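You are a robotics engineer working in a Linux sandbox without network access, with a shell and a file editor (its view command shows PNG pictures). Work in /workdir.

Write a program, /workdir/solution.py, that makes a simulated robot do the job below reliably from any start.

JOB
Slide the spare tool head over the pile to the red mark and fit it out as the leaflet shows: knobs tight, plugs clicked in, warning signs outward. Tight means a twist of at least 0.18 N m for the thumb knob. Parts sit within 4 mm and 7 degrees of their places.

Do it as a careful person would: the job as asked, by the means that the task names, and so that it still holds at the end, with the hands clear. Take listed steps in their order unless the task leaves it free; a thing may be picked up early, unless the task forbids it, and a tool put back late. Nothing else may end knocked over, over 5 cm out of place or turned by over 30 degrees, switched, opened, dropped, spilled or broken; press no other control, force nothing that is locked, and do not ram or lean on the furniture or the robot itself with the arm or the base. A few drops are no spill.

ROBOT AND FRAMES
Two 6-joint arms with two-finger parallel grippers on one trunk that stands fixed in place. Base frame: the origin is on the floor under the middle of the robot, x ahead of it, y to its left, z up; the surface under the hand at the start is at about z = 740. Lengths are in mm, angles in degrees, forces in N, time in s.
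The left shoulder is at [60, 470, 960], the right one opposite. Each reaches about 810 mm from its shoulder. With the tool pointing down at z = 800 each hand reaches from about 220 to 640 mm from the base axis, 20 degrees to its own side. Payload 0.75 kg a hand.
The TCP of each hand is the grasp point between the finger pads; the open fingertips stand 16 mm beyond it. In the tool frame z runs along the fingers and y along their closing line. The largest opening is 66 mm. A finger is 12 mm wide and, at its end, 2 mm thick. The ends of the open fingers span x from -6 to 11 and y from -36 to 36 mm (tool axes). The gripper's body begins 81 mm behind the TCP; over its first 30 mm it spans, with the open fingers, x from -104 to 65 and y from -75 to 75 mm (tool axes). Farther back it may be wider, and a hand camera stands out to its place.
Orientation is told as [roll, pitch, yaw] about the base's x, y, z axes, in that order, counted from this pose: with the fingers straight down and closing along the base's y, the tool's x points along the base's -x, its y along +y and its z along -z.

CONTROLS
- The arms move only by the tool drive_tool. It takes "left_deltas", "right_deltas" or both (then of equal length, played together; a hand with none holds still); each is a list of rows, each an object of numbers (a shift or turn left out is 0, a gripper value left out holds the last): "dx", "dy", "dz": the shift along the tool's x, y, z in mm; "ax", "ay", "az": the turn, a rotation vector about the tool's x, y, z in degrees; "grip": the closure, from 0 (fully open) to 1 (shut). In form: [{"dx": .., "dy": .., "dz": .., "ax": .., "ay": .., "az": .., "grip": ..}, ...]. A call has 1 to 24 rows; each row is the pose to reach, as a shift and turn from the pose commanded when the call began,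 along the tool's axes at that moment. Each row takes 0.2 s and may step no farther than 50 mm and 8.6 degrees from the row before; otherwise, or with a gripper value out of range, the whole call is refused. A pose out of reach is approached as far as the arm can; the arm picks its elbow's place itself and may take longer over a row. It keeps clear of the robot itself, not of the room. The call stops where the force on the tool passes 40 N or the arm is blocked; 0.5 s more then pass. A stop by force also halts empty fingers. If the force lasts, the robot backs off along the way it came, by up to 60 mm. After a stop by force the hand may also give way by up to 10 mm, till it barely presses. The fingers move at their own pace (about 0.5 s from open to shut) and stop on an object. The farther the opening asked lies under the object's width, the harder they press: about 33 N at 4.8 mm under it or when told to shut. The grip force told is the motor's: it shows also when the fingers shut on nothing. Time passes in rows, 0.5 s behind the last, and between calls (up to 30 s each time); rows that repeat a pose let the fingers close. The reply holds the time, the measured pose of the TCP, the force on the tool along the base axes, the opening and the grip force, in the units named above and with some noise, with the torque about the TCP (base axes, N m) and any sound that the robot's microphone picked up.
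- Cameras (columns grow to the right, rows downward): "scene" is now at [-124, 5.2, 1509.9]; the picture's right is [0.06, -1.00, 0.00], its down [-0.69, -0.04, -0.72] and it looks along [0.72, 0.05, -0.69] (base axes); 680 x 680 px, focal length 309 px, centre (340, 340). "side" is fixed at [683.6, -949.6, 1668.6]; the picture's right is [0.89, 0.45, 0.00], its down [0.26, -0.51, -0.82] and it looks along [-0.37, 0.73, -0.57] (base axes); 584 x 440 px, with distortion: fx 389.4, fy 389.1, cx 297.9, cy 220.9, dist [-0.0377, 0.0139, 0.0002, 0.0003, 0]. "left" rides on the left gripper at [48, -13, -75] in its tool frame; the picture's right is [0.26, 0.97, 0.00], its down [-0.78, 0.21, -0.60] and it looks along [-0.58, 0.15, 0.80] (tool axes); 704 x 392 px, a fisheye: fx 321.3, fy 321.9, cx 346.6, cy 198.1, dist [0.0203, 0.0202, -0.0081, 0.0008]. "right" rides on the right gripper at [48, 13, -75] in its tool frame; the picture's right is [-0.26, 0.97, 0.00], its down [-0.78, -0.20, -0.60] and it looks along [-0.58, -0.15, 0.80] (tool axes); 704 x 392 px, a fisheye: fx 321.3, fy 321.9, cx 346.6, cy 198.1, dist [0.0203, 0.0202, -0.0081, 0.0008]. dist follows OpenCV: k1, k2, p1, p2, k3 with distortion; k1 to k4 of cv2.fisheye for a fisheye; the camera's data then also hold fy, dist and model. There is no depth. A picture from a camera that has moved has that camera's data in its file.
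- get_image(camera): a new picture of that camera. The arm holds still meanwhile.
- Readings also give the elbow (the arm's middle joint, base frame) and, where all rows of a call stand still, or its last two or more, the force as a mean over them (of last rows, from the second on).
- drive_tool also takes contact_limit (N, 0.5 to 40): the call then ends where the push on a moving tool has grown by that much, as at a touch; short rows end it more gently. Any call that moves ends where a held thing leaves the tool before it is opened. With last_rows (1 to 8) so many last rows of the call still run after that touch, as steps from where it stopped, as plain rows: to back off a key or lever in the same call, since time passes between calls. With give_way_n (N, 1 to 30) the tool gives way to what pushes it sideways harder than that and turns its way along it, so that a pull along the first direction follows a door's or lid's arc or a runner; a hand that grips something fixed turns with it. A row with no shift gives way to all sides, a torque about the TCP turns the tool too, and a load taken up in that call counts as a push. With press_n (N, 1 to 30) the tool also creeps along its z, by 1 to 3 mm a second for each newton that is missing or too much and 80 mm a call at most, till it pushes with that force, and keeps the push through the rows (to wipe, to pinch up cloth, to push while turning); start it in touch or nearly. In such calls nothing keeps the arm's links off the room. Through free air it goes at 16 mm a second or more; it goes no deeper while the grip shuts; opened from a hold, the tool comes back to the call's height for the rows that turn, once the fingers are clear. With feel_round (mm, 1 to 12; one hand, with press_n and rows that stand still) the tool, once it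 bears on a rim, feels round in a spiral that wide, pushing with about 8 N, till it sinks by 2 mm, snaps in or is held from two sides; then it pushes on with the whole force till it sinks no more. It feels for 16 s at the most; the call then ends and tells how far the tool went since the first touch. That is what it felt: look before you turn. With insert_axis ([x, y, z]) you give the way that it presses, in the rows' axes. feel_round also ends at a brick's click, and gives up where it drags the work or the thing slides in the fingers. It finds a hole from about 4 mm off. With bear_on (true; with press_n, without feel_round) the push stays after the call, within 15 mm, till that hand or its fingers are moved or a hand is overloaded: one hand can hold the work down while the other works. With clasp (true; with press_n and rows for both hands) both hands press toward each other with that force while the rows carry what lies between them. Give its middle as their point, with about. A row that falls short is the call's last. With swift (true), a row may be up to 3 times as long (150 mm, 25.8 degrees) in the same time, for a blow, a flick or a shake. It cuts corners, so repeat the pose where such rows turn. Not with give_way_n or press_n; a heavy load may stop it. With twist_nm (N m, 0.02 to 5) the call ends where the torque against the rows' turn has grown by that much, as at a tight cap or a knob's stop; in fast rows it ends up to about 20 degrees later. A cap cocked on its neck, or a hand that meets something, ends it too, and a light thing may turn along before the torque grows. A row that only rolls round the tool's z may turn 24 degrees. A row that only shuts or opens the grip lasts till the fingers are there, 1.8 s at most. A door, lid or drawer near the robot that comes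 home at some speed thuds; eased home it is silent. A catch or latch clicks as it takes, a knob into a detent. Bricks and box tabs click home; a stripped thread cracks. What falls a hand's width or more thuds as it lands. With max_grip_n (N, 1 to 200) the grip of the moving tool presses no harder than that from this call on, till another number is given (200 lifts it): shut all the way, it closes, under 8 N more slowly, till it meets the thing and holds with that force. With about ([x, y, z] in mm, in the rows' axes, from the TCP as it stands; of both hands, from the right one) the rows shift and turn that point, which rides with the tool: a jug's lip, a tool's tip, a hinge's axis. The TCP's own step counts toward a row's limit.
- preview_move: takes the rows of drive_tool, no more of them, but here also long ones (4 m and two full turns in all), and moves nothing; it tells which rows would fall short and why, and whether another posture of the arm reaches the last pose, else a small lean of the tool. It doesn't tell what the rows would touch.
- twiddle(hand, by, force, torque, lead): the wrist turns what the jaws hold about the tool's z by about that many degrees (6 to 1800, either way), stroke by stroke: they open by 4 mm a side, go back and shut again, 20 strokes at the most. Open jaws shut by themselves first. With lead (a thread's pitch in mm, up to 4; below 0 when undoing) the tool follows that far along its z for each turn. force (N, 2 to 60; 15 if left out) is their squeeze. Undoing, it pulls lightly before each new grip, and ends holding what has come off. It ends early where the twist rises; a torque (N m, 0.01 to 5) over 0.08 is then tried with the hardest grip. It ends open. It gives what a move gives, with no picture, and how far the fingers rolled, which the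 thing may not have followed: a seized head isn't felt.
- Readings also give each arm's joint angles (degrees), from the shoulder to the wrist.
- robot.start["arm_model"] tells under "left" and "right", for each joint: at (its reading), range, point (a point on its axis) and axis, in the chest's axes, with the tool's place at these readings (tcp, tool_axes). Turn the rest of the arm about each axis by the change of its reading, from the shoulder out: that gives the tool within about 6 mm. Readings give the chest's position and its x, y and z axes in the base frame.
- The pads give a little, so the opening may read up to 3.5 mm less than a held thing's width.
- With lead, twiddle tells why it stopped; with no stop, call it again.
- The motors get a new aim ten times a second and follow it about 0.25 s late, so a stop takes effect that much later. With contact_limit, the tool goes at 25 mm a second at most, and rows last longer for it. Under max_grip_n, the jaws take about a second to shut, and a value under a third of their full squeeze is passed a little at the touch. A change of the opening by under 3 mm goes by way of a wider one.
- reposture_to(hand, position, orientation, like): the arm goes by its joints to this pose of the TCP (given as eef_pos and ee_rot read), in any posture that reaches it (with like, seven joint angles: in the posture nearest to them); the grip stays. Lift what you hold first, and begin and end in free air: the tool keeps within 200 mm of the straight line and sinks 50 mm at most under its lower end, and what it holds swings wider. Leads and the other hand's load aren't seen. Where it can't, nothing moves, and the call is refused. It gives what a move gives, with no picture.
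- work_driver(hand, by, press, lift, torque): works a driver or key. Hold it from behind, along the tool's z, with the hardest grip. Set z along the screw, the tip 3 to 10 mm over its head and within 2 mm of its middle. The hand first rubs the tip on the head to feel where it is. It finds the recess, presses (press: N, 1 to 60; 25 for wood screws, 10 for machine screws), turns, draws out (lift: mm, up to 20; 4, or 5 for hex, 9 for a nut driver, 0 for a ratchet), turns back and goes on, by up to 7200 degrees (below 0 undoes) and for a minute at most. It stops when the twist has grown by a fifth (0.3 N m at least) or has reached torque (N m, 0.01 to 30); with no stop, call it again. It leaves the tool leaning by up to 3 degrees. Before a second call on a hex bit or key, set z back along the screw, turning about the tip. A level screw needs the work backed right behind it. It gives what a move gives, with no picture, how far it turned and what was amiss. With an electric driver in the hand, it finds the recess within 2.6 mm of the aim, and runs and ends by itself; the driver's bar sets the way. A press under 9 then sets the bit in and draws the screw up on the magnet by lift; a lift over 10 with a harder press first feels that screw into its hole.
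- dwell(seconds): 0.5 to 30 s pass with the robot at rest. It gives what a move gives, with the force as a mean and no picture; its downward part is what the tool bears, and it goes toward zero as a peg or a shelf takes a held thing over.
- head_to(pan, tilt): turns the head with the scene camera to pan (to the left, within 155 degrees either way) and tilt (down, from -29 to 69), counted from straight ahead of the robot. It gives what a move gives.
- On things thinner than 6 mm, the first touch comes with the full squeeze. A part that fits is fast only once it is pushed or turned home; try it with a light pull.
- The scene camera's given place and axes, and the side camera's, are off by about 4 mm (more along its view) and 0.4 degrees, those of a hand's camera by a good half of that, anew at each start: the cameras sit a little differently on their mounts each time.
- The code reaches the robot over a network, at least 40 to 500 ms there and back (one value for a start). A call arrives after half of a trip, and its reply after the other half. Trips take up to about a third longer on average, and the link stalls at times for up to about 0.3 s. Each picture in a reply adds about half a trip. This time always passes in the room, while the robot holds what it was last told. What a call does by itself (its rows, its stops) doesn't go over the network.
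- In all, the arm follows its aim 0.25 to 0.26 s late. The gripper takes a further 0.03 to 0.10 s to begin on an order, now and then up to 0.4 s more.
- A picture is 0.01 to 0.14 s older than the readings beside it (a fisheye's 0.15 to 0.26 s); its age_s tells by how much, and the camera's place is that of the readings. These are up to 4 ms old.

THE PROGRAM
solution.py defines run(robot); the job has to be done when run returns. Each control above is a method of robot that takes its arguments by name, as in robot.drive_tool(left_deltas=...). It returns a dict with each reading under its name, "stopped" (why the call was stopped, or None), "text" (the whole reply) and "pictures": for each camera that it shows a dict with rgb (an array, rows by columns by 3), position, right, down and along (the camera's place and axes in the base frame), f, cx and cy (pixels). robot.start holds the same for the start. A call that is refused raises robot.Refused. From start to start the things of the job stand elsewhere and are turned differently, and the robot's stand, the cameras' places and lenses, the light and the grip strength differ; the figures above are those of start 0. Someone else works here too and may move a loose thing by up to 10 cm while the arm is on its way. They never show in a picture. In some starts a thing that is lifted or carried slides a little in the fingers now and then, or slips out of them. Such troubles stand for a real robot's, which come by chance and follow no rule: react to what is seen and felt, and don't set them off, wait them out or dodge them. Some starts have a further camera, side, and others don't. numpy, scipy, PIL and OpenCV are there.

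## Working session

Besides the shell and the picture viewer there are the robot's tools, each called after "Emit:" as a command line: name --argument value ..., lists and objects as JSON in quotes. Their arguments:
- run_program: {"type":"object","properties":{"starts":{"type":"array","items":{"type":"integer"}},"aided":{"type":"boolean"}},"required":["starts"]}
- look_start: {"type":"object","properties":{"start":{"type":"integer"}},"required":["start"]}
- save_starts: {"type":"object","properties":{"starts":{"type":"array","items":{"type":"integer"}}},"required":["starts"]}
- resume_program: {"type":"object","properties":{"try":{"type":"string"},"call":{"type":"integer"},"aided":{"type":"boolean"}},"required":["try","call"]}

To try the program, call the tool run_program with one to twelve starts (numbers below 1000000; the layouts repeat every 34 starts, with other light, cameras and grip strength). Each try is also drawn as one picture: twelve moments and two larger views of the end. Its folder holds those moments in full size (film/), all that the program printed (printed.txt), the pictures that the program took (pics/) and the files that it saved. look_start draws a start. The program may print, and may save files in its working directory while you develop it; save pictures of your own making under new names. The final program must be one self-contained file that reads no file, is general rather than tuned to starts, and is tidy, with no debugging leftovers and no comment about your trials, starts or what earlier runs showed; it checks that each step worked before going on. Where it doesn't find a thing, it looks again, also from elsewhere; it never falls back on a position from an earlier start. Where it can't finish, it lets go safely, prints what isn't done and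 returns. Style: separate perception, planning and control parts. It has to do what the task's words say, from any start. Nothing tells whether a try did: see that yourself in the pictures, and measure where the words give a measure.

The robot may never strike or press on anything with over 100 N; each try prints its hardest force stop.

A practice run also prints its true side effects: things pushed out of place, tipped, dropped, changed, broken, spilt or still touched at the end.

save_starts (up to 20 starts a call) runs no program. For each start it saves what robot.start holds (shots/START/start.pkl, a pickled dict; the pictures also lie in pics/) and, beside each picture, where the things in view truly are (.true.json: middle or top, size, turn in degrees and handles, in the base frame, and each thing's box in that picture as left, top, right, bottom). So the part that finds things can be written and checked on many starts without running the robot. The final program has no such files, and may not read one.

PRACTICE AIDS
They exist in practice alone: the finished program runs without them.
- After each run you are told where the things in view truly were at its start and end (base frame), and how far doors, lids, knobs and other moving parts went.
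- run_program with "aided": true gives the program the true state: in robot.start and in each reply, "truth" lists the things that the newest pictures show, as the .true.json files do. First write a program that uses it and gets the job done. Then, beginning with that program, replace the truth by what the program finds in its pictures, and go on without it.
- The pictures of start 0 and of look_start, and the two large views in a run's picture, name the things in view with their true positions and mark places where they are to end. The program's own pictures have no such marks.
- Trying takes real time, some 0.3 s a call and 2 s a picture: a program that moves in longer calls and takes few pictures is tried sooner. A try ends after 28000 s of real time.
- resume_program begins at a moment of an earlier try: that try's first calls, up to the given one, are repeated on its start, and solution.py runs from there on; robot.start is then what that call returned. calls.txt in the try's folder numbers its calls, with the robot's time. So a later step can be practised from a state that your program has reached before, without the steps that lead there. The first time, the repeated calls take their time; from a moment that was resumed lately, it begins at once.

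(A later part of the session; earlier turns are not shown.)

```bash
cd /workdir; cat runs/046_start12/log.txt | cut -c1-330 | grep -vE "squeeze" | sed -n '/forwarding sucker slipped/,$p'; cat src/52_sweeping.py
```

```text
>>> Trying again: the forwarding sucker slipped out of the left hand.
   TRUTH forwarding sucker [132. 411.   8.] 84
== searched 21 187 1345.5 rg[5 -310 0] rg[5 -400 0] bn[-169 228 0] bn[-140 454 0] vv[-153 48 0] ls[-184 313 0] ls[-58 416 0] tk[-160 -180 0] tk[-142 -510 0] ss[78 -551 0] ss[-162 -339 0] sg[-158 183 2]L missing ['fs']
== sg 0 right 1 g 53 50/16 50/90 cost 18.7 t 1345.5
== sg 0 left 1 g 166 0/-45 40/57 cost 18.7 t 1345.5
   [188] pre [0.2 0.4 -0.2 -0.4 0.7 0.1] 0.96 167 cam (0.67, 170)
   [189] pre [-0.1 0.0 -0.4 -0.3 0.1 0.0] 0.95 166 cam (0.67, 105)
>>> Trying again: the sucker guard was missed by the fingers.
   TRUTH sucker guard [-171.  178.   -3.] 90
== searched 12 201 1448.7 rg[5 -310 0] rg[5 -400 0] bn[-169 228 0] bn[-140 454 0] vv[-153 48 0] ls[-184 313 0] ls[-58 416 0] tk[-160 -180 0] tk[-142 -510 0] ss[78 -551 0] ss[-162 -339 0] sg[-149 191 1]L fs[152 372 10]L missing []
== sg 0 right 1 g 53 50/16 50/90 cost 22.1 t 1448.7
== sg 0 left 1 g 173 0/-42 33/63 cost 22.1 t 1448.7
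   [202] pre [-0.8 0.3 1.2 0.1 0.7 0.2] 0.96 129 cam (0.68, 162)
   [203] pre [-0.0 0.1 -0.4 -0.4 0.2 -0.0] 0.97 129 cam (0.69, 95)
   press -9.0 [4.3, -4.9, 13.9] [-155.1 163.4 13.9]
   touched -1.9 [4.3, -4.9, 13.9]
   grip left 47.1 22.5 [4.1, -0.7, 13.3]
   [204] held [-0.5 -0.2 -0.4 0.7 -0.6 -0.6] 0.96 124 cam 0.68 w 47.0
   bite [3.8 4.3]
   [205] held [0.4 0.0 0.2 0.3 -4.0 0.4] 0.87 125 cam 0.68 w 47.0
   [206] offered [1.5 0.5 0.6 0.9 -0.1 -1.1] 0.73 150
   [207] offered [0.1 -0.6 -0.9 -0.1 0.0 -0.3] 0.74 107
   [208] offered [-0.1 0.8 1.0 -0.1 0.3 0.7] 0.78 120
   grip right 3.9 3.7 [0.0, -0.2, -0.2]
   [209] held [-0.3 0.1 2.8 0.7 -1.6 -0.6] 0.82 97 cam 0.79 w 3.9
   [210] held [-0.6 -0.2 0.7 -0.4 1.2 0.3] 0.8 97 cam 0.74 w 3.9
   [211] held [-0.9 -0.1 0.4 0.0 2.5 -0.0] 0.77 97 cam 0.76 w 3.9
   [212] held [-0.2 -0.1 0.2 0.0 0.3 0.1] 0.74 100 cam 0.74 w 3.9
   settle [0.0 0.0 16.9] [-0.1 -0.3 -0.6]
   settle [0.0 0.0 16.9] [0.0 -0.3 -0.4]
   tip to [0.0 0.0 8.9] [-0.6 1.7 10.2] [24.5, 14.2, 0.0]
   [213] held [-1.0 0.1 -0.7 -0.1 2.4 -0.2] 0.78 83 cam 0.72 w 3.9
   tip to [-0.1 -0.2 0.0] [0.7 2.1 3.8] [19.1, 11.5, 5.6]
   tip to [-0.1 -0.2 0.0] [0.7 2.1 3.8] [20.0, 12.7, 4.4]
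   TRUTH sucker guard [-40. -37. 127.] 10
   [214] seated sg [0.7 -0.1 -1.2 0.1 -0.7 0.1] z 98.8 0.42 119 cam 0.74
>>> Not done: 2 x sheet separator not fitted; 2 x thumb knob not fitted; 2 x lifting sucker not fitted; 1 x forwarding sucker not fitted; 1 x vacuum valve not fitted; 2 x blower nozzle not fitted; 2 x rear guide not fitted.
real time 1318 robot 1529.0 MB 322 cpu 279


# =============================================================================
# Planning: sweeping a part out from behind the frame, where no finger gets at it
# =============================================================================


def along_lane(points, side):
    """How far out the points are toward one side's end of the lane."""
    return (points[..., 1] + TRAVEL / 2) * outward(side)


def in_lane(part):
    """Whether a part is behind the frame or the racks."""
    return LANE_XS[0] < part.middle[0] < LANE_XS[1] + 10 and abs(along_lane(part.middle, "left")) < LANE_END + 160


def sweep_end(part, side):
    """How far out a sweep is to bring a part."""
    return max(LANE_END + (15 if part.kind is SEPARATOR else 45), along_lane(part.middle, side) + 50)


def ahead_in_lane(bench, part, side):
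    """The other parts that a sweep to this side would meet."""
    return [other for other in bench.parts if other is not part and in_lane(other)
            and along_lane(part.middle, side) - 60 < along_lane(other.middle, side) < sweep_end(part, side) + 60]


class Relief:
    """The height of the table and of some things on it, with a margin about them."""

    CELL, CORNER, SHAPE = 2.0, vec(-150, -560), (240, 550)

    def __init__(self, things, margin):
        cells = np.indices(self.SHAPE).reshape(2, -1).T * self.CELL + self.CORNER
        eye, heights = 1e6 * UP, np.full(len(cells), margin)
        rays = np.c_[cells, 0 * heights] - eye
        for body, where in things:
            entries = body.entries(apply(inverse(where), eye), rays @ where[:3, :3], margin)
            heights = np.maximum(heights, eye[2] * (1 - entries.min(0)))
        self.heights = cv2.dilate(heights.reshape(self.SHAPE), np.ones((1, 7)))

    def lifts(self, points):
        """How far each set of points has to rise to be clear."""
        cells = np.rint((points[..., :2] - self.CORNER) / self.CELL).astype(int).clip(0, np.array(self.SHAPE) - 1)
        return (self.heights[cells[..., 0], cells[..., 1]] - points[..., 2]).max(-1)


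class Sweep:
    """One arm's ways to draw the guard, hanging from its fingers, along the lane and past a part.

    It serves as a station for the guard, whose stance is where the hand comes to the lane's end.
    """

    STEP, OVER = 16.0, 85.0         # between the poses; the guard's height on its way in and out
    BEST_X = 132.0                  # where a part is most easily taken, once it is past the frame

    def __init__(self, planner, part, guard):
        bench, self.planner, self.side = planner.bench, planner, planner.side
        self.relief = Relief(bench.things(guard, part, *ahead_in_lane(bench, part, self.side)) + [bench.leaflet], 3.5)
        skin = apply(part.pose, part.kind.skin)
        self.marks = np.arange(along_lane(skin, self.side).min() - 8, sweep_end(part, self.side) - 8, self.STEP)
        self.x, self.height = part.middle[0], skin[:, 2].max()
        ahead, sense = heading(part.middle - planner.calibration.shoulder), outward(self.side)
        self.tools = np.array([pose(rotation=leaning(ahead + sense * aside, lean) @ rot_z(sense * roll))
                               for aside in range(-30, 61, 10) for lean in range(20, 66, 5)
                               for roll in range(-50, 21, 10)])
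        self.floor = np.where(np.abs(GUARD.sites[:, 1]) > 40, 0.0, np.inf)
        self._stances = {}

    def stance(self, grasp):
        if grasp not in self._stances:
            self._stances[grasp] = Stance()
            if self.floor[grasp] < np.inf:
                way_in, _, self.floor[grasp] = self.path(inverse(GUARD.grasps[grasp]))
                self._stances[grasp] = Stance(way_in[0], cost=self.floor[grasp])
        return self._stances[grasp]

    def path(self, hold):
        """The hand's poses with this hold, in over the part and out low behind it, and their cost."""
        sense, turned = outward(self.side), self.tools[:, :3, :3].swapaxes(1, 2)
        plate, faces = apply(hold, GUARD.body.points) @ turned, turned[:, 1] * sense
        edge = apply(hold, [(0, -45 * np.sign(inverse(hold)[1, 3]), z) for z in (0, GUARD.height)]) @ turned
        points = np.concatenate([plate, np.vstack([finger_skins(4), PALM_SKINS[self.side]]) @ turned], 1)
        bottoms = plate[..., 2].min(1)
        fronts = np.where(plate[..., 2] < bottoms[:, None] + self.height - 10, plate[..., 1] * sense, -np.inf).max(1)
        slants = 4 * np.abs(faces[:, 2]) + np.ptp(edge[..., 2], axis=1) / 10

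        def placed(mark, aside, chosen, coarseness):
            """The poses, low and raised, of some turns of the hand at a mark, and their costs."""
            lows = self.tools[chosen]
            lows[:, 0, 3] = x + aside - edge[chosen, :, 0].mean(1)
            lows[:, 1, 3] = (mark - fronts[chosen]) * sense - TRAVEL / 2
            lows[:, 2, 3] = self.relief.lifts(points[chosen, ::coarseness] + lows[:, None, :3, 3])
            highs = lows.copy()
            highs[:, 2, 3] = np.maximum(lows[:, 2, 3], self.OVER - bottoms[chosen])
            strains = self.planner.strain(lows) + self.planner.strain(highs)
            heights = lows[:, 2, 3] + edge[chosen, :, 2].mean(1)
            steering = 14 * np.abs(faces[chosen, 0] - np.clip((self.BEST_X - x) / 50, -0.45, 0))
            return lows, highs, heights / 3 + abs(aside) / 8 + slants[chosen] + steering + strains / 4

        steps, changes, x = [], np.zeros(len(turned)), self.x
        for mark in self.marks:
            options = []
            for aside in (-6, 0, 6, 12, 18):
                chosen = np.argsort(placed(mark, aside, np.arange(len(turned)), 9)[2] + changes)[:30]
                options += zip(*placed(mark, aside, chosen, 1), changes[chosen])
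            steps.append(min(options, key=lambda option: option[2] + option[3]))
            x += self.STEP * steps[-1][0][0, 1] * sense     # the part goes the way that the guard faces
            changes = 5 * Rotation.from_matrix(turned @ steps[-1][0][:3, :3]).magnitude()
        lows, highs, costs, _ = zip(*steps)
        return highs[::-1], [*lows, lows[-2], highs[-2]], max(costs) + len(steps) / 10


def plan_sweep(planners, part):
    """For a part in the lane: the guard, the transfers that bring it there, and the sweep. Or None."""
    guards = planners[0].bench.loose(GUARD)
    if guards and in_lane(part) and part is not guards[0]:
        sweeps = [Sweep(planner, part, guards[0]) for planner in planners]
        transfers, cost = Delivery(planners, guards[0]).upright(sweeps)
        if cost < np.inf:
            return guards[0], transfers, sweeps[SIDES.index(transfers[-1].side)]
    return None
```

```bash
cd /workdir; cat src/50_planning.py
```

```text
# =============================================================================
# Planning: where the hand can hold a part, and how it gets there
# =============================================================================

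WAY_OUT = 45.0              # how far the open hand backs away from a part
LIFT = 35.0                 # how far a part is first raised
CRUISE = 245.0              # the tool's height on long ways


def clearance(points, things, enough, floor=0.0):
    """Least distance from the points to the table and the things, up to enough."""
    least = min(enough, points[:, 2].min() - floor)
    low, high = points.min(0), points.max(0)
    for body, where in things:
        reach, middle = max(least, 0.0), where[:3, :3] @ body.middle + where[:3, 3]
        if norm(middle - middle.clip(low, high)) > body.radius + reach:
            continue
        local = (points - where[:3, 3]) @ where[:3, :3]
        near = (np.abs(local - body.middle) < body.half + reach).all(1)
        if near.any():
            least = min(least, body.distance(local[near]).min())
    return least


class Stance:
    """The hand at a part: its pose, its opening when shut and when open, and the way it comes and goes."""

    def __init__(self, tool=None, width=0.0, spare=0.0, way_out=None, cost=np.inf):
        self.tool, self.width, self.opening = tool, width, min(width + spare, OPENING)
        self.way_out, self.cost = way_out, cost

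    @property
    def outside(self):
        return shifted(self.tool, self.way_out)


class Planner:
    """Plans for one arm."""

    def __init__(self, side, calibration, bench):
        self.side, self.calibration, self.bench = side, calibration, bench
        self.linkage = calibration.linkage

    def strain(self, tools, most=1.0):
        return self.linkage.strain(self.calibration.flange(tools), most)

    def room(self, tool, opening, things, load=None):
        """Clearance of the fingers with their load, and that of the palm and the forearm."""
        fingers = finger_skins(opening) if load is None else np.vstack([finger_skins(opening), load])
        frames = self.linkage.frames(self.linkage.joints(self.calibration.flange(tool)))
        forearm = apply(self.calibration.stand, np.linspace(frames[3][:3, 3], frames[5][:3, 3], 12))
        things = things + [self.bench.leaflet, (TRUNK, self.bench.base)]
        return (clearance(apply(tool, fingers), things, 12.0),
                min(clearance(apply(tool, PALM_SKINS[self.side]), things, 20.0),
                    clearance(forearm, things[:-1], 50.0) - 30))

    def _crowding(self, tools, opening, things):
        """The cost of coming near things at any of these poses."""
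        cost = 0.0
        for tool in tools:
            fingers, palm = self.room(tool, opening, things)
            if fingers < 0.5 or palm < 2:
                return np.inf
            cost = max(cost, max(0, 6 - fingers) / 2 + max(0, 14 - palm) / 4 + max(0, 6 - palm) / 2)
        return cost

    def _brushes(self, tool, opening, way_out, things):
        """Whether the open fingers meet one of the things as they leave."""
        skin = apply(tool, finger_skins(opening))
        return clearance(np.vstack([skin + share * way_out for share in (0, 0.2, 0.4, 0.7)]), things, 2.0, -np.inf) < 1

    def stance(self, tool, width, lift, things, strain, own):
        """The best opening and way out for a hold at this pose, where the part takes up some width.

        own: the part itself, as a list of things, where it may be in the fingers' way.
        """
        best = Stance()
        held = self._crowding([tool, shifted(tool, lift)], width, things)
        for spare, price in ((16, 0.0), (10, 0.4), (6, 1.2)):
            if held + price + strain >= best.cost:
                break
            for k, way in enumerate((unit(UP - tool[:3, 2]), UP, -tool[:3, 2])):
                tools = np.array([shifted(tool, way * WAY_OUT * share) for share in (0, 0.5, 1)])
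                cost = strain + price + 0.05 * k + 0.3 * self.strain(tools[-1])
                if cost + held < best.cost and not (own and self._brushes(tool, width + spare, way * WAY_OUT, own)):
                    cost += max(held, self._crowding(tools, width + spare, things))
                    if cost < best.cost:
                        best = Stance(tool, width, spare, way * WAY_OUT, cost)
        return best

    def _raised(self, tool, height):
        flange = self.calibration.flange(shifted(tool, UP * max(0.0, height - tool[2, 3])))
        return self.calibration.unflange(self.linkage.pulled_in(flange, 8.0))

    def gaze(self, target, aside, lean, distance):
        """A pose, well over the work, in which the camera sees a point beside the fingertips."""
        axes = leaning(heading(target - self.calibration.shoulder) + aside, lean)
        eye, along = self.calibration.seen_mount[:3, 3], self.calibration.seen_mount[:3, 2]
        sight = unit(0.6 * along - 0.4 * unit(eye))
        return self._raised(pose(target - axes @ (eye + sight * distance), axes), 200)

    def can_hover(self, tool):
        return self.strain(tool) < np.inf and min(self.room(tool, OPENING, self.bench.things())) >= 12

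    def route(self, start, goal, opening, things, load=None):
        """Poses to pass through, joint by joint, on a clear way to the goal. A load is carried low."""
        def room(tool):
            sag = min(12.0, 0.15 * min(norm(tool[:3, 3] - end[:3, 3]) for end in (start, goal)))
            return min(self.room(shifted(tool, -sag * UP), opening, things, load))

        def least_room(way):
            joints = self.calibration.joints(np.array([start, *way, goal]))
            legs = [np.linspace(a, b, 2 + int(np.abs(b - a).max() / 1.5)) for a, b in zip(joints, joints[1:])]
            return min(room(self.calibration.tool(q)) for q in np.vstack(legs))

        def between(a, b, share):
            first, last = self.calibration.joints(np.array([a, b]))
            return self.calibration.tool(first + share * (last - first))

        ways, low = [], max(start[2, 3], goal[2, 3])
        if norm(goal[:3, 3] - start[:3, 3]) < 150:
            ways += [[]] + [[self._raised(end, CRUISE)] for end in (goal, start) if load is None]
        for height in [low, low + 25, low + 50, low + 80] * (load is not None) + [CRUISE, CRUISE + 60]:
            up, over = self._raised(start, height), self._raised(goal, height)
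            ways += [[between(up, over, share), over] for share in ((0,) if load is None else (0.6, 0.3, 0))]
        for way_out in (-start[:3, 2], unit(UP - start[:3, 2])):
            back = shifted(start, WAY_OUT * way_out)
            if self.strain(back) < np.inf:
                ways.append([back, self._raised(back, CRUISE), self._raised(goal, CRUISE)])
        enough, rooms = min(room(start), room(goal)) - 1.0, []
        for way in ways:
            rooms.append(least_room(way))
            if rooms[-1] >= enough:
                break
        if max(rooms) < min(enough, 0.0) - 1.0:
            raise Trouble(f"the {self.side} hand has no clear way")
        return ways[int(np.argmax(rooms))] + [goal]


def askew_grasps(kind):
    """Each grasp also with the pads askew to the part, which gives way as they shut; and by how much."""
    skews = list(itertools.product((0, -10, 10, -20, 20), (0,) if kind.round else (0, -12, 12)))
    hinges = unit(np.cross(kind.grasps[:, :3, 1], UP) + 1e-3 * kind.grasps[:, :3, 2 if kind.round else 0])
    tools = [[nudged(tool, np.r_[0, 0, 0, tilt * hinge + twist * UP], site) for tilt, twist in skews]
             for tool, site, hinge in zip(kind.grasps, kind.sites, hinges)]
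    return np.array(tools), np.hypot(*np.transpose(skews))


class Station:
    """A part at one pose, and one arm's best stance there for each of its grasps."""

    def __init__(self, planner, part, where, lift, things, askew=False):
        kind = self.kind = part.kind
        self.planner, self.lift, self.things = planner, lift * UP, things
        lying = bool(where[2, 2] < 0.9)
        self.own = [(kind.body, where)] * (lying or kind is SEPARATOR)
        self.costs = kind.costs + 2 * part.mishaps[planner.side] + 25 * kind.frail * lying
        grasps, skews = askew_grasps(kind) if askew else (kind.grasps[:, None], np.zeros(1))
        self.tools = (where @ kind.symmetries @ grasps[:, :, None]).reshape(len(grasps), -1, 4, 4)
        self.skews = np.repeat(skews, len(kind.symmetries))
        flat = self.tools.reshape(-1, 4, 4)
        strains = (planner.strain(flat) + planner.strain(pose(self.lift) @ flat)) / 2
        self.strains = np.where(flat[:, 2, 2] < 0.1, strains, np.inf).reshape(len(grasps), -1) + self.skews / 7
        self.floor = self.strains.min(1)        # per grasp, what a stance costs at the least
        self._stances = {}

    def stance(self, grasp):
        if grasp not in self._stances:
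            best = Stance()
            for i in np.argsort(self.strains[grasp]):
                if self.strains[grasp, i] >= best.cost:
                    break
                width = self.kind.widths[grasp] + 0.22 * self.skews[i]
                stance = self.planner.stance(self.tools[grasp, i], width, self.lift, self.things,
                                             self.strains[grasp, i], self.own)
                best = min(best, stance, key=lambda s: s.cost)
            self._stances[grasp], self.floor[grasp] = best, best.cost
        return self._stances[grasp]


class Transfer:
    """The cheapest way for one of the arms to bring a part from one pose to another.

    takes and puts hold a station for each arm. The cost is inf where there is no way.
    """

    def __init__(self, takes, puts):
        self.cost = np.inf
        self.offer = None           # the transfer by which the other arm holds the part out, if it does
        options = [(take.costs[g] + take.floor[g] + put.floor[g], g, take, put)
                   for take, put in zip(takes, puts) for g in range(len(take.floor))]
        for floor, g, take, put in sorted(options, key=lambda option: option[0]):
            if floor >= self.cost:
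                break
            cost = take.costs[g] + put.stance(g).cost
            if cost + take.floor[g] < self.cost and cost + take.stance(g).cost < self.cost:
                self.side, self.grasp = take.planner.side, g
                self.take, self.put = take.stance(g), put.stance(g)
                self.place = self.put.tool @ inverse(take.kind.grasps[g])
                self.cost = cost + self.take.cost

    @staticmethod
    def floor(takes, puts):
        return min((take.costs + take.floor + put.floor).min() for take, put in zip(takes, puts))


class Hold:
    """A station that has but one grasp and stance."""

    def __init__(self, planner, kind, grasp, stance):
        self.planner, self.kind, self.costs = planner, kind, np.zeros(len(kind.grasps))
        self.floor = np.where(np.arange(len(kind.grasps)) == grasp, stance.cost, np.inf)
        self.stance = lambda _: stance


class Meeting:
    """Plans transfers in which the part may pass from hand to hand, in the air between the arms."""

    PRICE, BACK = 8.0, 100.0        # the cost of passing it; how far the hands come and go along their fingers

    def __init__(self, planners, part):
        kind, bench = part.kind, planners[0].bench
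        self.planners, self.kind, self.things = planners, kind, bench.things(part)
        middle = apply(bench.base, (410, 0, TABLE_TOP + 230))
        turns = Rotation.random(1500, random_state=0).as_matrix()
        self.places = np.array([pose(middle - rotation @ kind.middle, rotation) for rotation in turns])
        self.strains = [np.array([self._strains(planner, grasp) for grasp in kind.grasps]) for planner in planners]
        left, right = self.strains
        self.costs = self.PRICE + np.array([(strains + right).min(1) for strains in left])    # by left and right grasp
        for z, gap in ((5, 24), (-50, 80), (-110, 170)):
            points = kind.grasps[:, :3, 3] + z * kind.grasps[:, :3, 2]
            self.costs[np.linalg.norm(points[:, None] - points, axis=2) < gap] = np.inf
        self._stances = {}

    def _strains(self, planner, grasp):
        """By place, the strain of an arm that comes to the grasp from its own side and not from below."""
        tools, strains = self.places @ grasp, np.full(len(self.places), np.inf)
        apt = (tools[:, 2, 2] < 0.1) & (tools[:, 1, 2] * outward(planner.side) < -0.2)
        strains[apt] = planner.strain(tools[apt]) + planner.strain(tools[apt] @ pose(-self.BACK * UP)) / 2
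        return strains

    def stances(self, grasps):
        """The left and the right hand's stances where they meet with these grasps."""
        if grasps not in self._stances:
            place = self.places[(self.strains[0][grasps[0]] + self.strains[1][grasps[1]]).argmin()]
            left, right = both = [Stance(tool, self.kind.widths[grasp], 18, -self.BACK * tool[:3, 2], 0.0)
                                  for grasp in grasps for tool in [place @ self.kind.grasps[grasp]]]
            skin = apply(left.tool, np.vstack([finger_skins(left.opening), PALM_SKINS["left"]]))
            room = min(clearance(skin, hand_at("right", right.tool, right.opening), 25.0),
                       *[2 * min(planner.room(tool, stance.opening, self.things)) + 1
                         for planner, stance in zip(self.planners, both) for tool in (stance.tool, stance.outside)])
            self.costs[grasps] += (25 - room) / 5 if room > 9 else np.inf
            self._stances[grasps] = both
        return self._stances[grasps]

    def _cheapest(self, takes, arm, costs, passes):
        """The cost and the (arm, grasp) of the holds that end with an arm; costs: what follows, by its grasp."""
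        costs = costs + takes[arm].costs
        if not passes:
            costs = costs + takes[arm].floor
            return costs.min(), [(arm, costs.argmin())]
        pairs = (self.costs if arm else self.costs.T) + costs
        cost, holds = self._cheapest(takes, 1 - arm, pairs.min(1), passes - 1)
        return cost, holds + [(arm, pairs[holds[-1][1]].argmin())]

    def transfer(self, takes, puts):
        """The last of the transfers from one station to the other. Costs are refined till the cheapest holds stay."""
        holds, last = [], None
        while holds != last:
            last, (cost, holds) = holds, min(self._cheapest(takes, arm, puts[arm].floor, passes)
                                             for arm in (0, 1) for passes in range(3))
            if cost == np.inf:
                return Transfer([], [])
            stances = [takes[holds[0][0]].stance(holds[0][1])]
            for giver, taker in zip(holds, holds[1:]):
                both = self.stances(tuple(grasp for _, grasp in sorted((giver, taker))))
                stances += [both[giver[0]], both[taker[0]]]
            stances.append(puts[holds[-1][0]].stance(holds[-1][1]))
        transfer = None
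        for (arm, grasp), take, put in zip(holds, stances[::2], stances[1::2]):
            offer, transfer = transfer, Transfer(*[[Hold(self.planners[arm], self.kind, grasp, stance)]
                                                   for stance in (take, put)])
            transfer.offer, transfer.cost = offer, cost
        return transfer


def transfers_of(planners, part):
    """The function that plans a part's transfers from station to station."""
    passes = part.kind.topples or part.kind is SEPARATOR and not part.upright
    return Meeting(planners, part).transfer if passes else Transfer


def stations(planners, part, where, lift, askew=False):
    things = planners[0].bench.things(part)
    return [Station(planner, part, where, lift, things, askew) for planner in planners]


def free_spots(bench, part, lying=False):
    """Clear places on the table, before the robot, where the part can be stood, or laid."""
    kind, things = part.kind, bench.things(part)
    if lying:
        options = kind.rests[1:], (-145, -175), range(-320, 321, 80), range(0, 360, 45)
    else:
        yaws = () if kind.topples else (0,) if kind.round else (0, -40, 40, -90, 90)
        options = kind.rests[:1], (-125, -150, -175), range(-320, 321, 40), yaws
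    for rest, x, y, yaw in itertools.product(*options):
        spot = pose(rotation=rot_z(yaw)) @ rest
        centre = apply(spot, kind.middle * lying)
        spot = shifted(spot, (x - centre[0], apply(bench.base, (400, y, 0))[1] - centre[1], 0))
        if clearance(apply(spot, kind.skin), things, 30.0, floor=-np.inf) >= 30 - 10 * lying:
            yield spot


class Delivery:
    """Plans the transfers that bring a part to a seat, if need be by way of the table."""

    def __init__(self, planners, part):
        self.planners, self.part, self.bench = planners, part, planners[0].bench
        self.start = stations(planners, part, part.pose, LIFT, askew=True)
        self.transfer, self._spots = transfers_of(planners, part), {}

    def spots(self, lying):
        if lying not in self._spots:
            self._spots[lying] = [stations(self.planners, self.part, spot, LIFT)
                                  for spot in free_spots(self.bench, self.part, lying)]
        return self._spots[lying]

    def plan(self, seat):
        """The transfers and their cost, which is inf where there is no way."""
        kind = self.part.kind
        end = stations(self.planners, self.part, shifted(self.bench.seat(kind, seat), kind.short * UP),
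                       kind.high - kind.short)
        transfers, cost = self.upright(end)
        return (transfers, cost) if cost < np.inf else self._laid_down_first(end)

    def upright(self, end, start=None):
        """Straight to the end, or with a stop on the table where the part is stood."""
        start = start or self.start
        best, relay = [self.transfer(start, end)], self.part.kind.relay
        cost = best[0].cost
        if cost > relay + 3:
            def floor(spot):
                return relay + Transfer.floor(start, spot) + Transfer.floor(spot, end)

            for spot in sorted(self.spots(False), key=floor)[:60]:
                if floor(spot) < cost - 0.5:
                    hops = [Transfer(start, spot), Transfer(spot, end)]
                    if relay + hops[0].cost + hops[1].cost < cost:
                        best, cost = hops, relay + hops[0].cost + hops[1].cost
        return best, cost

    def aside(self):
        """The transfer to a free spot on the table; its cost is inf where there is none."""
        spots = sorted(self.spots(not self.part.upright), key=lambda spot: Transfer.floor(self.start, spot))
        return min([Transfer(self.start, spot) for spot in spots[:20] or [[]]], key=lambda transfer: transfer.cost)

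    def _laid_down_first(self, end):
        """For a part that lies badly: it is first laid where it is easier to take."""
        def floor(spot):
            return Transfer.floor(self.start, spot) + min(Transfer.floor(spot, end), 25)

        if any(station.stance(grasp).cost < np.inf for station in self.start for grasp in range(len(station.floor))):
            hops = ((Transfer(self.start, spot), spot) for spot in sorted(self.spots(True), key=floor))
            for hop, spot in itertools.islice(((hop, spot) for hop, spot in hops if hop.cost < np.inf), 12):
                rest, cost = self.upright(end, spot)
                if cost < np.inf:
                    return [hop] + rest, hop.cost + 10 + cost
        return [], np.inf


def plan_rest(planners, side, part, grasp):
    """The transfer that stands, or else lays, a held part on the table; or None."""
    held = [Hold(planner, part.kind, grasp, Stance(cost=0.0 if planner.side == side else np.inf))
            for planner in planners]
    transfer = transfers_of(planners, part)
    for lying, most in ((False, 6), (True, np.inf)):
        best = Transfer([], [])
        spots = free_spots(planners[0].bench, part, lying)
        for spot in sorted(spots, key=lambda spot: norm(spot[:3, 3] - part.middle)):
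            if best.cost > 2.5:
                best = min(best, transfer(held, stations(planners, part, spot, LIFT)), key=lambda option: option.cost)
        if best.cost < most:
            return best
    return None


def plan_step(planners, kind):
    """Share the loose parts of a kind among its free seats: (part, seat, transfers) of the first."""
    bench = planners[0].bench
    parts, seats = bench.loose(kind), bench.free_seats(kind)
    deliveries = [Delivery(planners, part) for part in parts]
    plans = {(delivery.part, seat): delivery.plan(seat) for delivery in deliveries for seat in seats}

    def cost(pairing):
        return min(plans[pairing][1], 1000.0)

    shares = [list(zip(some, order)) for some in itertools.permutations(parts)
              for order in itertools.permutations(seats)]
    first = min(min(shares, key=lambda share: sum(map(cost, share))), key=cost, default=None)
    return (*first, plans[first][0]) if first and cost(first) < 1000 else None


def plan_slide(planners, distance):
    """The arm, and its stance, that can move the head's handle by a distance along y."""
    bench = planners[0].bench
    handle, things = Part(GRIP, bench.head), [thing for thing in bench.things() if thing[0] is not HEAD]
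    ends = [[Station(planner, handle, shifted(bench.head, HANDLE + (0, y, 3)), 5, things) for planner in planners]
            for y in (0, distance)]
    return Transfer(*ends)


def plan_squaring(planners, separator):
    """The arm, and its stance, that can push a fitted separator's web against the plate."""
    before = stations(planners, Part(WEB, separator.pose), separator.pose, 5)
    return Transfer(before, before)


class Stroke:
    """The longest clockwise sweep that an arm can make about a knob, with its hand at some lean."""

    STEP, OPENING = 8.0, 42.0

    def __init__(self, planner, knob, lean):
        self.side, self.lean = planner.side, lean
        things, grip = planner.bench.things(knob), apply(knob.pose, KNOB_GRIP)
        ahead = heading(grip - planner.calibration.shoulder)

        def tool(azimuth):
            axes = leaning(ahead + azimuth, lean)
            return pose(grip - axes[:, 2] * PINCH[2], axes)

        def free(azimuth):
            fingers, palm = planner.room(tool(azimuth), self.OPENING, things)
            stretch = planner.linkage.stretch(planner.calibration.flange(tool(azimuth)))
            return planner.strain(tool(azimuth)) < np.inf and stretch < 596 and fingers > 3 and palm > 8

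        left, right = (list(itertools.takewhile(free, np.arange(0, end, np.sign(end) * self.STEP)))
                       for end in (155, -155))
        self.tools = np.array([tool(azimuth) for azimuth in left[:0:-1] + right])
        self.sweep = self.STEP * (len(self.tools) - 1)
        self.cost = 360 / self.sweep + lean / 12 if self.sweep > 0 else np.inf


def plan_stroke(planners, knob):
    return min((Stroke(planner, knob, lean) for planner in planners for lean in (0, 12, 18, 24, 32, 40, 48)),
               key=lambda stroke: stroke.cost)


def holding(kind, place, hold, tool):
    """The tool's pose, next to the given one, that puts a held part at a place."""
    if not kind.round:
        return min((place @ symmetry @ inverse(hold) for symmetry in kind.symmetries),
                   key=lambda option: norm(twist_between(tool, option)[3:]))
    axes = aligning((tool @ hold)[:3, 2], place[:3, 2]) @ tool[:3, :3]
    return pose(place[:3, 3] - axes @ hold[:3, 3], axes)


def centred(hold, kind, grasp):
    """The part's pose in the tool's frame once the shutting fingers have centred it."""
    across = min((symmetry @ kind.grasps[grasp] for symmetry in kind.symmetries),
                 key=lambda tool: norm(turn_vector(hold @ tool)))
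    pinch = apply(hold @ across, PINCH)
    twist = np.r_[0, -pinch[1], 0, turn_vector(aligning((hold @ across)[:3, 1], vec(0, 1, 0)))]
    return nudged(hold, twist, pinch)


class Lookouts:
    """The poses from which one arm can overlook the table, and how well each shows each point."""

    def __init__(self, planner, view, points):
        self.planner, self.tools, self.eyes, shown = planner, [], [], []
        bench, mount, view = planner.bench, planner.calibration.seen_mount, copy.copy(view)
        depth = depth_image(view, view.fingers())
        over_table = [(apply(bench.base, (x, y, TABLE_TOP + z)), range(-90, 91, 30), (-25, -5, 15, 35), (0,))
                      for x, y, z in itertools.product(range(270, 790, 85), range(-560, 561, 112), (250, 330))]
        over_lane = [(vec(x, y, z), (-25, 0, 25), (20, 40, 60), (-120, -80, -40, 40, 80, 120))
                      for x, y, z in itertools.product((100, 135), range(-360, 321, 85), (190, 250))]
        for eye, *turns in over_table + over_lane:
            ahead = heading(eye - planner.calibration.shoulder)
            axes = [leaning(ahead + aside, lean) @ rot_z(roll) for aside, lean, roll in itertools.product(*turns)]
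            tools = np.array([pose(eye - rotation @ mount[:3, 3], rotation) for rotation in axes])
            tools = tools[planner.strain(tools) < 2.5]
            if len(tools):
                near = ((520 - np.linalg.norm(points - eye, axis=1)) / 200).clip(0, 1)
                near *= ~hidden(eye, points, bench.fixture(), 2.0)
            for tool in tools:
                view.pose = tool @ mount
                pixels = view.project(points)
                shown.append(near * view.shows(pixels, 25) * (sample(depth, pixels)[:, 0] > 1000))
                self.tools.append(tool)
                self.eyes.append(eye)
        self.shown, self.worth = np.array(shown, np.float32), np.ones(len(shown))

    def best(self, wishes):
        """The number and the merit of the pose that shows most of what is wished for."""
        merits = self.shown @ wishes * self.worth
        for number in np.argsort(-merits):
            if self.planner.can_hover(self.tools[number]):
                return number, merits[number]
            self.worth[number] = 0
        return 0, 0.0

    def forget(self):
        self.worth[:] = 1

    def used(self, number):
        """Later views had better be from elsewhere."""
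        self.worth *= np.clip(np.linalg.norm(self.eyes - self.eyes[number], axis=1) / 200, 0.3, 1)
```

```bash
cd /workdir; cat src/22_fixture.py src/60_arm.py
```

```text
# The fixture, about the table point under the head. The frame and the racks are
# given about the head's first place, with x ahead and y to the left.
TRAVEL = 40.0                   # of the head, toward -y, from its first place to the mark
PLATE_TOP, CARRIAGE_TOP, STUD_TOP = 100.0, 111.9, 115.0
HANDLE = vec(46, 30, 138)


def make_head():
    head = Body(4.0)
    head.box((-70, 15.9), (-140, 140), (86, PLATE_TOP))
    head.box((16, 78.8), (-54.9, 54.9), (86, CARRIAGE_TOP), edges=False)
    head.rectangle((16, 78.8), (-54.9, 54.9), CARRIAGE_TOP).circle(46, -30, CARRIAGE_TOP, 4.3)
    head.lines([(70.3, 4, 114.6), (84.8, 0, 114.6), (70.3, -4, 114.6)], True)
    head.lathe([(7, CARRIAGE_TOP, "steel"), (7, 122.2, "steel"), (10.1, 122.2, "red"), (11.9, 126.3, "red"),
                (11.9, 147.6, "red"), (8.9, 152.2, "red")], *HANDLE[:2])
    for side in (1, -1):
        for x, y, radius in ((-8, 74, 13.4), (-10, 24, 10.4), (-58, 22, 4.3)):
            head.circle(x, side * y, PLATE_TOP, radius)
        head.rectangle((-20.9, -11.1), (side * 112.1, side * 133.9), PLATE_TOP)
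        head.lathe([(2.4, PLATE_TOP, "steel"), (2.4, STUD_TOP, "steel")], -58.1, side * 86)
        clip = [(-36 + x, side * y) for x, y in ((-7.4, 38.2), (-2.8, 38.2), (-2.8, 46.3), (2.8, 46.3),
                                                 (2.8, 38.2), (7.4, 38.2), (7.4, 50.9), (-7.4, 50.9))]
        for a, b in ((0, 2), (3, 5), (7, 3), (2, 6)):
            head.box(*zip(clip[a], clip[b]), (PLATE_TOP, 113.9), edges=False)
        for z in (PLATE_TOP, 113.9):
            head.lines([(*corner, z) for corner in clip], True)
        for corner in clip:
            head.lines([(*corner, PLATE_TOP), (*corner, 113.9)])
    return head


def make_frame():
    frame, middle = Body(9.0), -TRAVEL / 2

    def across(half):
        return middle - half, middle + half

    frame.box((-89.5, 95.5), across(204), (0, 9.8))
    frame.box((-64.9, 50.6), across(170), (9.8, 45.6))
    frame.box((78.3, 100.3), across(198.1), (108, 112.6))
    for side in (1, -1):
        frame.box((18.8, 99.3), (middle + side * 182.7, middle + side * 197.3), (9.8, 107.2))
    for x in (31, 62):
        frame.box((x - 5, x + 5), across(182), (91, 101), edges=False)
    frame.step = 4.0
    return frame.lines([(99.5, 9 - TRAVEL, 112.8), (83.3, -TRAVEL, 112.8), (99.5, -9 - TRAVEL, 112.8)])


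def make_racks():
    racks = Body(9.0)
    racks.box((-20, 100), (-440.2, -270.2), (0, 15.5))
    racks.box((-130.2, 89.4), (230.2, 400.4), (0, 27.7))
    return racks


HEAD, FRAME, RACKS = make_head(), make_frame(), make_racks()

# The leaflet leans back on a prop. Till it has been seen, the hands keep out of all its room.
LEAFLET = Body(9.0).hull(vec(*[(x, y, z) for y in (-210, 210) for x, z in ((0, 0), (132, 265), (136, 0))]))
LEAFLET.lines([(0, -210, 0), (0, 210, 0), (132, 210, 265), (132, -210, 265)], True)
LEAFLET_ROOM = Body(10.0).hull(vec(*[(x, y, z) for y in (-370, 190)
                                     for x, z in ((110, 0), (240, 270), (430, 270), (430, 0))]))

LANE_XS, LANE_END = (95, 185), 225      # the lane behind the frame; its ends count from the frame's middle
TABLE_XS, TABLE_YS = (-240, 300), (-570, 555)       # the part of the table that is searched

# In the base frame: the robot's trunk, and the table's height.
TRUNK = Body(10.0).box((-200, 125), (-650, 650), (840, 925), edges=False)
TRUNK.box((-200, 200), (-160, 160), (0, 880), edges=False)
TABLE_TOP = 740.0


# =============================================================================
# Control: one arm
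# =============================================================================

class Arm:
    """Moves one arm in the fixture's frame, allowing for the sag and play of its joints.

    A joint rests while its aim lies within its play of a certain lead over it, and is
    dragged along beyond that. Within the play it creeps slowly toward the middle.
    """

    SAG = vec(0, 2.65, 0.8, 0, 1.5, 0)                  # degrees per metre of lever
    PLAY, PLAY_BY_LEVER = vec(0.15, 0.1, 0.52, 0.12, 0.28, 0.2), vec(0, 1.8, 0, 0, 0, 0)
    CREEP = vec(0.07, 0.02, 0.11, 0.04, 0.11, 0.07)     # share of the way to the middle, per second
    STIFFNESS = vec(100, 280, 500, 20, 55, 20)          # N m per radian

    def __init__(self, robot, side):
        self.robot, self.side = robot, side
        self.outward = outward(side)
        self.linkage = Linkage(vec(*robot.start["chest position"]) + robot.start["arm_model"][side]["point"][1])
        self._note(robot.start)
        camera = View(robot.start["pictures"][side]).read_pose
        mount = pose((47.6, -12.8 * self.outward, -75), self.read_tool[:3, :3].T @ camera[:3, :3])
        self.camera_offset = camera[:3, 3] - apply(self.read_tool, mount[:3, 3])
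        self.calibration = Calibration(self.linkage, mount)
        self.command = self.read_tool       # the pose that the robot was last told, in its base frame
        self.bias = np.zeros(6)             # what the last moves added to the joints' leads
        self.drift = np.eye(4)              # what the last picture added to the calibration
        self.adrift = True                  # whether the command is known only roughly, as after a stop
        self.closure = 0.0
        self.clicked = False                # whether a click was heard since this was last reset

    # -- readings ----------------------------------------------------------------

    def _note(self, reading):
        self.reading = reading
        self.joints, self.read_at = self.linkage.joints(self.read_tool), time.process_time()

    def read(self, name):
        return self.reading[f"{self.side}_{name}"]

    @property
    def read_tool(self):
        axes = Rotation.from_euler("xyz", self.read("ee_rot"), degrees=True).as_matrix() @ DOWNWARD
        return pose(self.read("eef_pos"), axes)

    @property
    def tool(self):
        return self.drift @ self.calibration.tool(self.joints)

    @property
    def width(self):
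        return self.read("width")

    @property
    def twist(self):
        """The torque that the hand gives about its own axis, in N m."""
        return -float(self.read("moment") @ self.read_tool[:3, 2])

    def picture(self):
        """A view from the hand's camera, posed by the calibration."""
        view = View(self.robot.get_image(camera=self.side)["pictures"][self.side], self.width)
        flange = shifted(view.read_pose, -self.camera_offset) @ inverse(self.calibration.read_mount)
        self.joints, self.read_at = self.linkage.joints(flange), time.process_time()
        view.pose = self.drift @ self.calibration.camera(self.joints)
        view.mount = self.calibration.seen_mount
        return view

    # -- the joints' sag and play ------------------------------------------------

    def _slack(self, joints, force=0 * UP):
        """How far each joint's aim leads it at rest under a force, and its play about that."""
        levers = self.linkage.jacobian(joints)[:3] * np.degrees(0.001)
        give = np.degrees(force @ levers / self.STIFFNESS)
        return self.SAG * levers[2] + give, self.PLAY - self.PLAY_BY_LEVER * levers[2]

    def _aim(self, joints, sense=0.0, force=0 * UP):
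        """The command under which the joints, moving in this sense, come to rest here."""
        lead, play = self._slack(joints, force)
        return self.linkage.tool(joints + lead + play * sense)

    def _learn_bias(self, before, commands):
        """A joint that the last row dragged along shows where the edge of its play is."""
        lead, play = self._slack(self.joints)
        middles = self.linkage.joints(np.array(commands)) - lead - self.bias
        for middle in middles:
            before = before.clip(middle - play, middle + play)
        miss, strain = before - self.joints, middles[-1] - self.joints
        if np.abs(miss).max() < 1.0:
            gain = 0.2 * miss * (np.abs(middles[-1] - before) > 0.99 * play)
            self.bias = (self.bias + gain.clip(strain - play, strain + play)).clip(-0.5, 0.5)

    def _joints_for(self, tools):
        return self.calibration.joints(inverse(self.drift) @ np.array(tools))

    # -- commands ----------------------------------------------------------------

    def drive(self, aims, **options):
        """Run through the commands, a row or more for each. False if the robot stopped short."""
        poses, last, before = [], self.command, self.joints
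        longest = 3 if options.get("swift") else 1
        for aim in aims:
            step = twist_between(last, aim)
            count = 1 + int(max(norm(step[:3]) / 49, norm(step[3:]) / 8.5) / longest)
            poses += [blend(last, aim, (i + 1) / count) for i in range(count)]
            last = aim
        while poses:
            count = 8 if longest > 1 and norm(twist_between(self.command, poses[:8][-1])[3:]) > 100 else 24
            steps = [inverse(self.command) @ p for p in poses[:count]]
            rows = [dict(zip(("dx", "dy", "dz", "ax", "ay", "az", "grip"),
                             map(float, np.r_[step[:3, 3], turn_vector(step), self.closure])))
                    for step in steps]
            self._note(self.robot.drive_tool(**{f"{self.side}_deltas": rows}, **options))
            self.clicked |= any(line.startswith("heard") and ("snap" in line or "click" in line)
                                for line in self.reading["text"].splitlines())
            if self.reading["stopped"] or "out of reach" in self.reading["text"]:
                self.command, self.adrift = self.read_tool, True
                return False
            self.command, poses = poses[:count][-1], poses[count:]
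        self._learn_bias(before, aims)
        return True

    def anchor(self, tool):
        """Go to a pose by the joints; from then on the command is known."""
        self.command, self.adrift = self._aim(self._joints_for(tool)), False
        angles = Rotation.from_matrix(self.command[:3, :3] @ DOWNWARD).as_euler("xyz", degrees=True)
        try:
            self._note(self.robot.reposture_to(hand=self.side, position=self.command[:3, 3].tolist(),
                                               orientation=angles.tolist(), like=self.read("joint angles")))
        except self.robot.Refused:
            self.command, self.adrift = self.read_tool, True

    def travel(self, tools, force=0 * UP, swift=False, pace=45.0):
        """Pass through the poses, joint by joint, bearing down with a force."""
        aims, last = [], self.joints
        for joints in self._joints_for(tools):
            change = joints - last
            sweep = self.linkage.jacobian(last + change / 2) @ change
            count = 1 + int(max(norm(sweep[:3]) / pace, norm(sweep[3:]) / (22 if swift else 8.3)))
            sense = (change / 0.1).clip(-1, 1)
            aims += [self._aim(last + change * (i + 1) / count, sense, force) for i in range(count)]
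            last = joints
        return self.drive(aims + aims[-1:], swift=swift)

    def line(self, goal, pace=12.0):
        """Go to a pose in a straight line."""
        start = self.tool
        count = 1 + int(norm(goal[:3, 3] - start[:3, 3]) / pace)
        return self.travel([blend(start, goal, (i + 1) / count) for i in range(count)])

    def glide(self, shift, point=PINCH, pace=8.0):
        """Shift a point of the tool in a straight line, and leave the commanded turn as it is.

        This is the arm's steadiest motion. The rows are found by trying them on the
        model of the joints.
        """
        command, joints, start = self.command, self.joints, apply(self.tool, point)
        lead, play = self._slack(joints)
        strain = self.linkage.joints(command) - lead - self.bias - joints
        joints = joints + strain.clip(-play, play) * self.CREEP * min(4.0, time.process_time() - self.read_at + 0.4)
        swing, heeded = self.linkage.jacobian(joints)[:3, 0], np.eye(3)
        if abs(shift @ unit(swing)) < 0.35:     # the waist is left in the middle of its play
            command, heeded = shifted(command, -strain[0] * swing), heeded - np.outer(unit(swing), unit(swing))
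        aims, count = [], 1 + int(norm(shift) / pace)
        for i in range(count):
            for _ in range(60):
                middle = self.linkage.joints(command) - lead - self.bias
                rest = (joints + (middle - joints) * self.CREEP / count).clip(middle - play, middle + play)
                reached = apply(self.drift @ self.calibration.tool(rest), point)
                miss = heeded @ (start + shift * (i + 1) / count - reached)
                if norm(miss) < 0.08 or self.linkage.stretch(command) > self.linkage.FULL_STRETCH:
                    break
                command = shifted(command, 0.45 * miss @ self.calibration.stand[:3, :3])
            aims.append(command)
            joints = rest
        if not self.drive(aims):
            raise Trouble(f"the {self.side} hand was stopped")

    def settle(self, goal, point, slack, tries=3):
        """Glide till a point of the tool is within slack (along x, y and z) of the goal."""
        for _ in range(tries):
            miss = goal - apply(self.tool, point)
            if norm(miss / slack) <= 1:
                return
            self.glide(miss, point)

    def press(self, force, rows=3):
        """Bear on what the tool touches with about this force; 0 takes all strain off the joints."""
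        sense = np.sign(force @ self.linkage.jacobian(self.joints)[:3])
        aim = self._aim(self.joints, sense, force)
        return self.drive([blend(self.command, aim, min(1.0, (i + 1) / 2)) for i in range(rows)])

    def touch_down(self, force):
        """Creep down till the tool bears on something with about this force."""
        for _ in range(6):
            height = self.tool[2, 3]
            self.press(-force * UP)
            if self.tool[2, 3] > height - 0.8:
                return

    def set_opening(self, width, squeeze=None):
        """Open or shut the fingers where the hand stands."""
        closure, self.closure = self.closure, float(np.clip(1 - width / OPENING, 0, 1))
        if squeeze:
            self.drive([self.command] * 2, max_grip_n=squeeze)
        elif closure != self.closure:
            self.drive([self.command] * 2)
```

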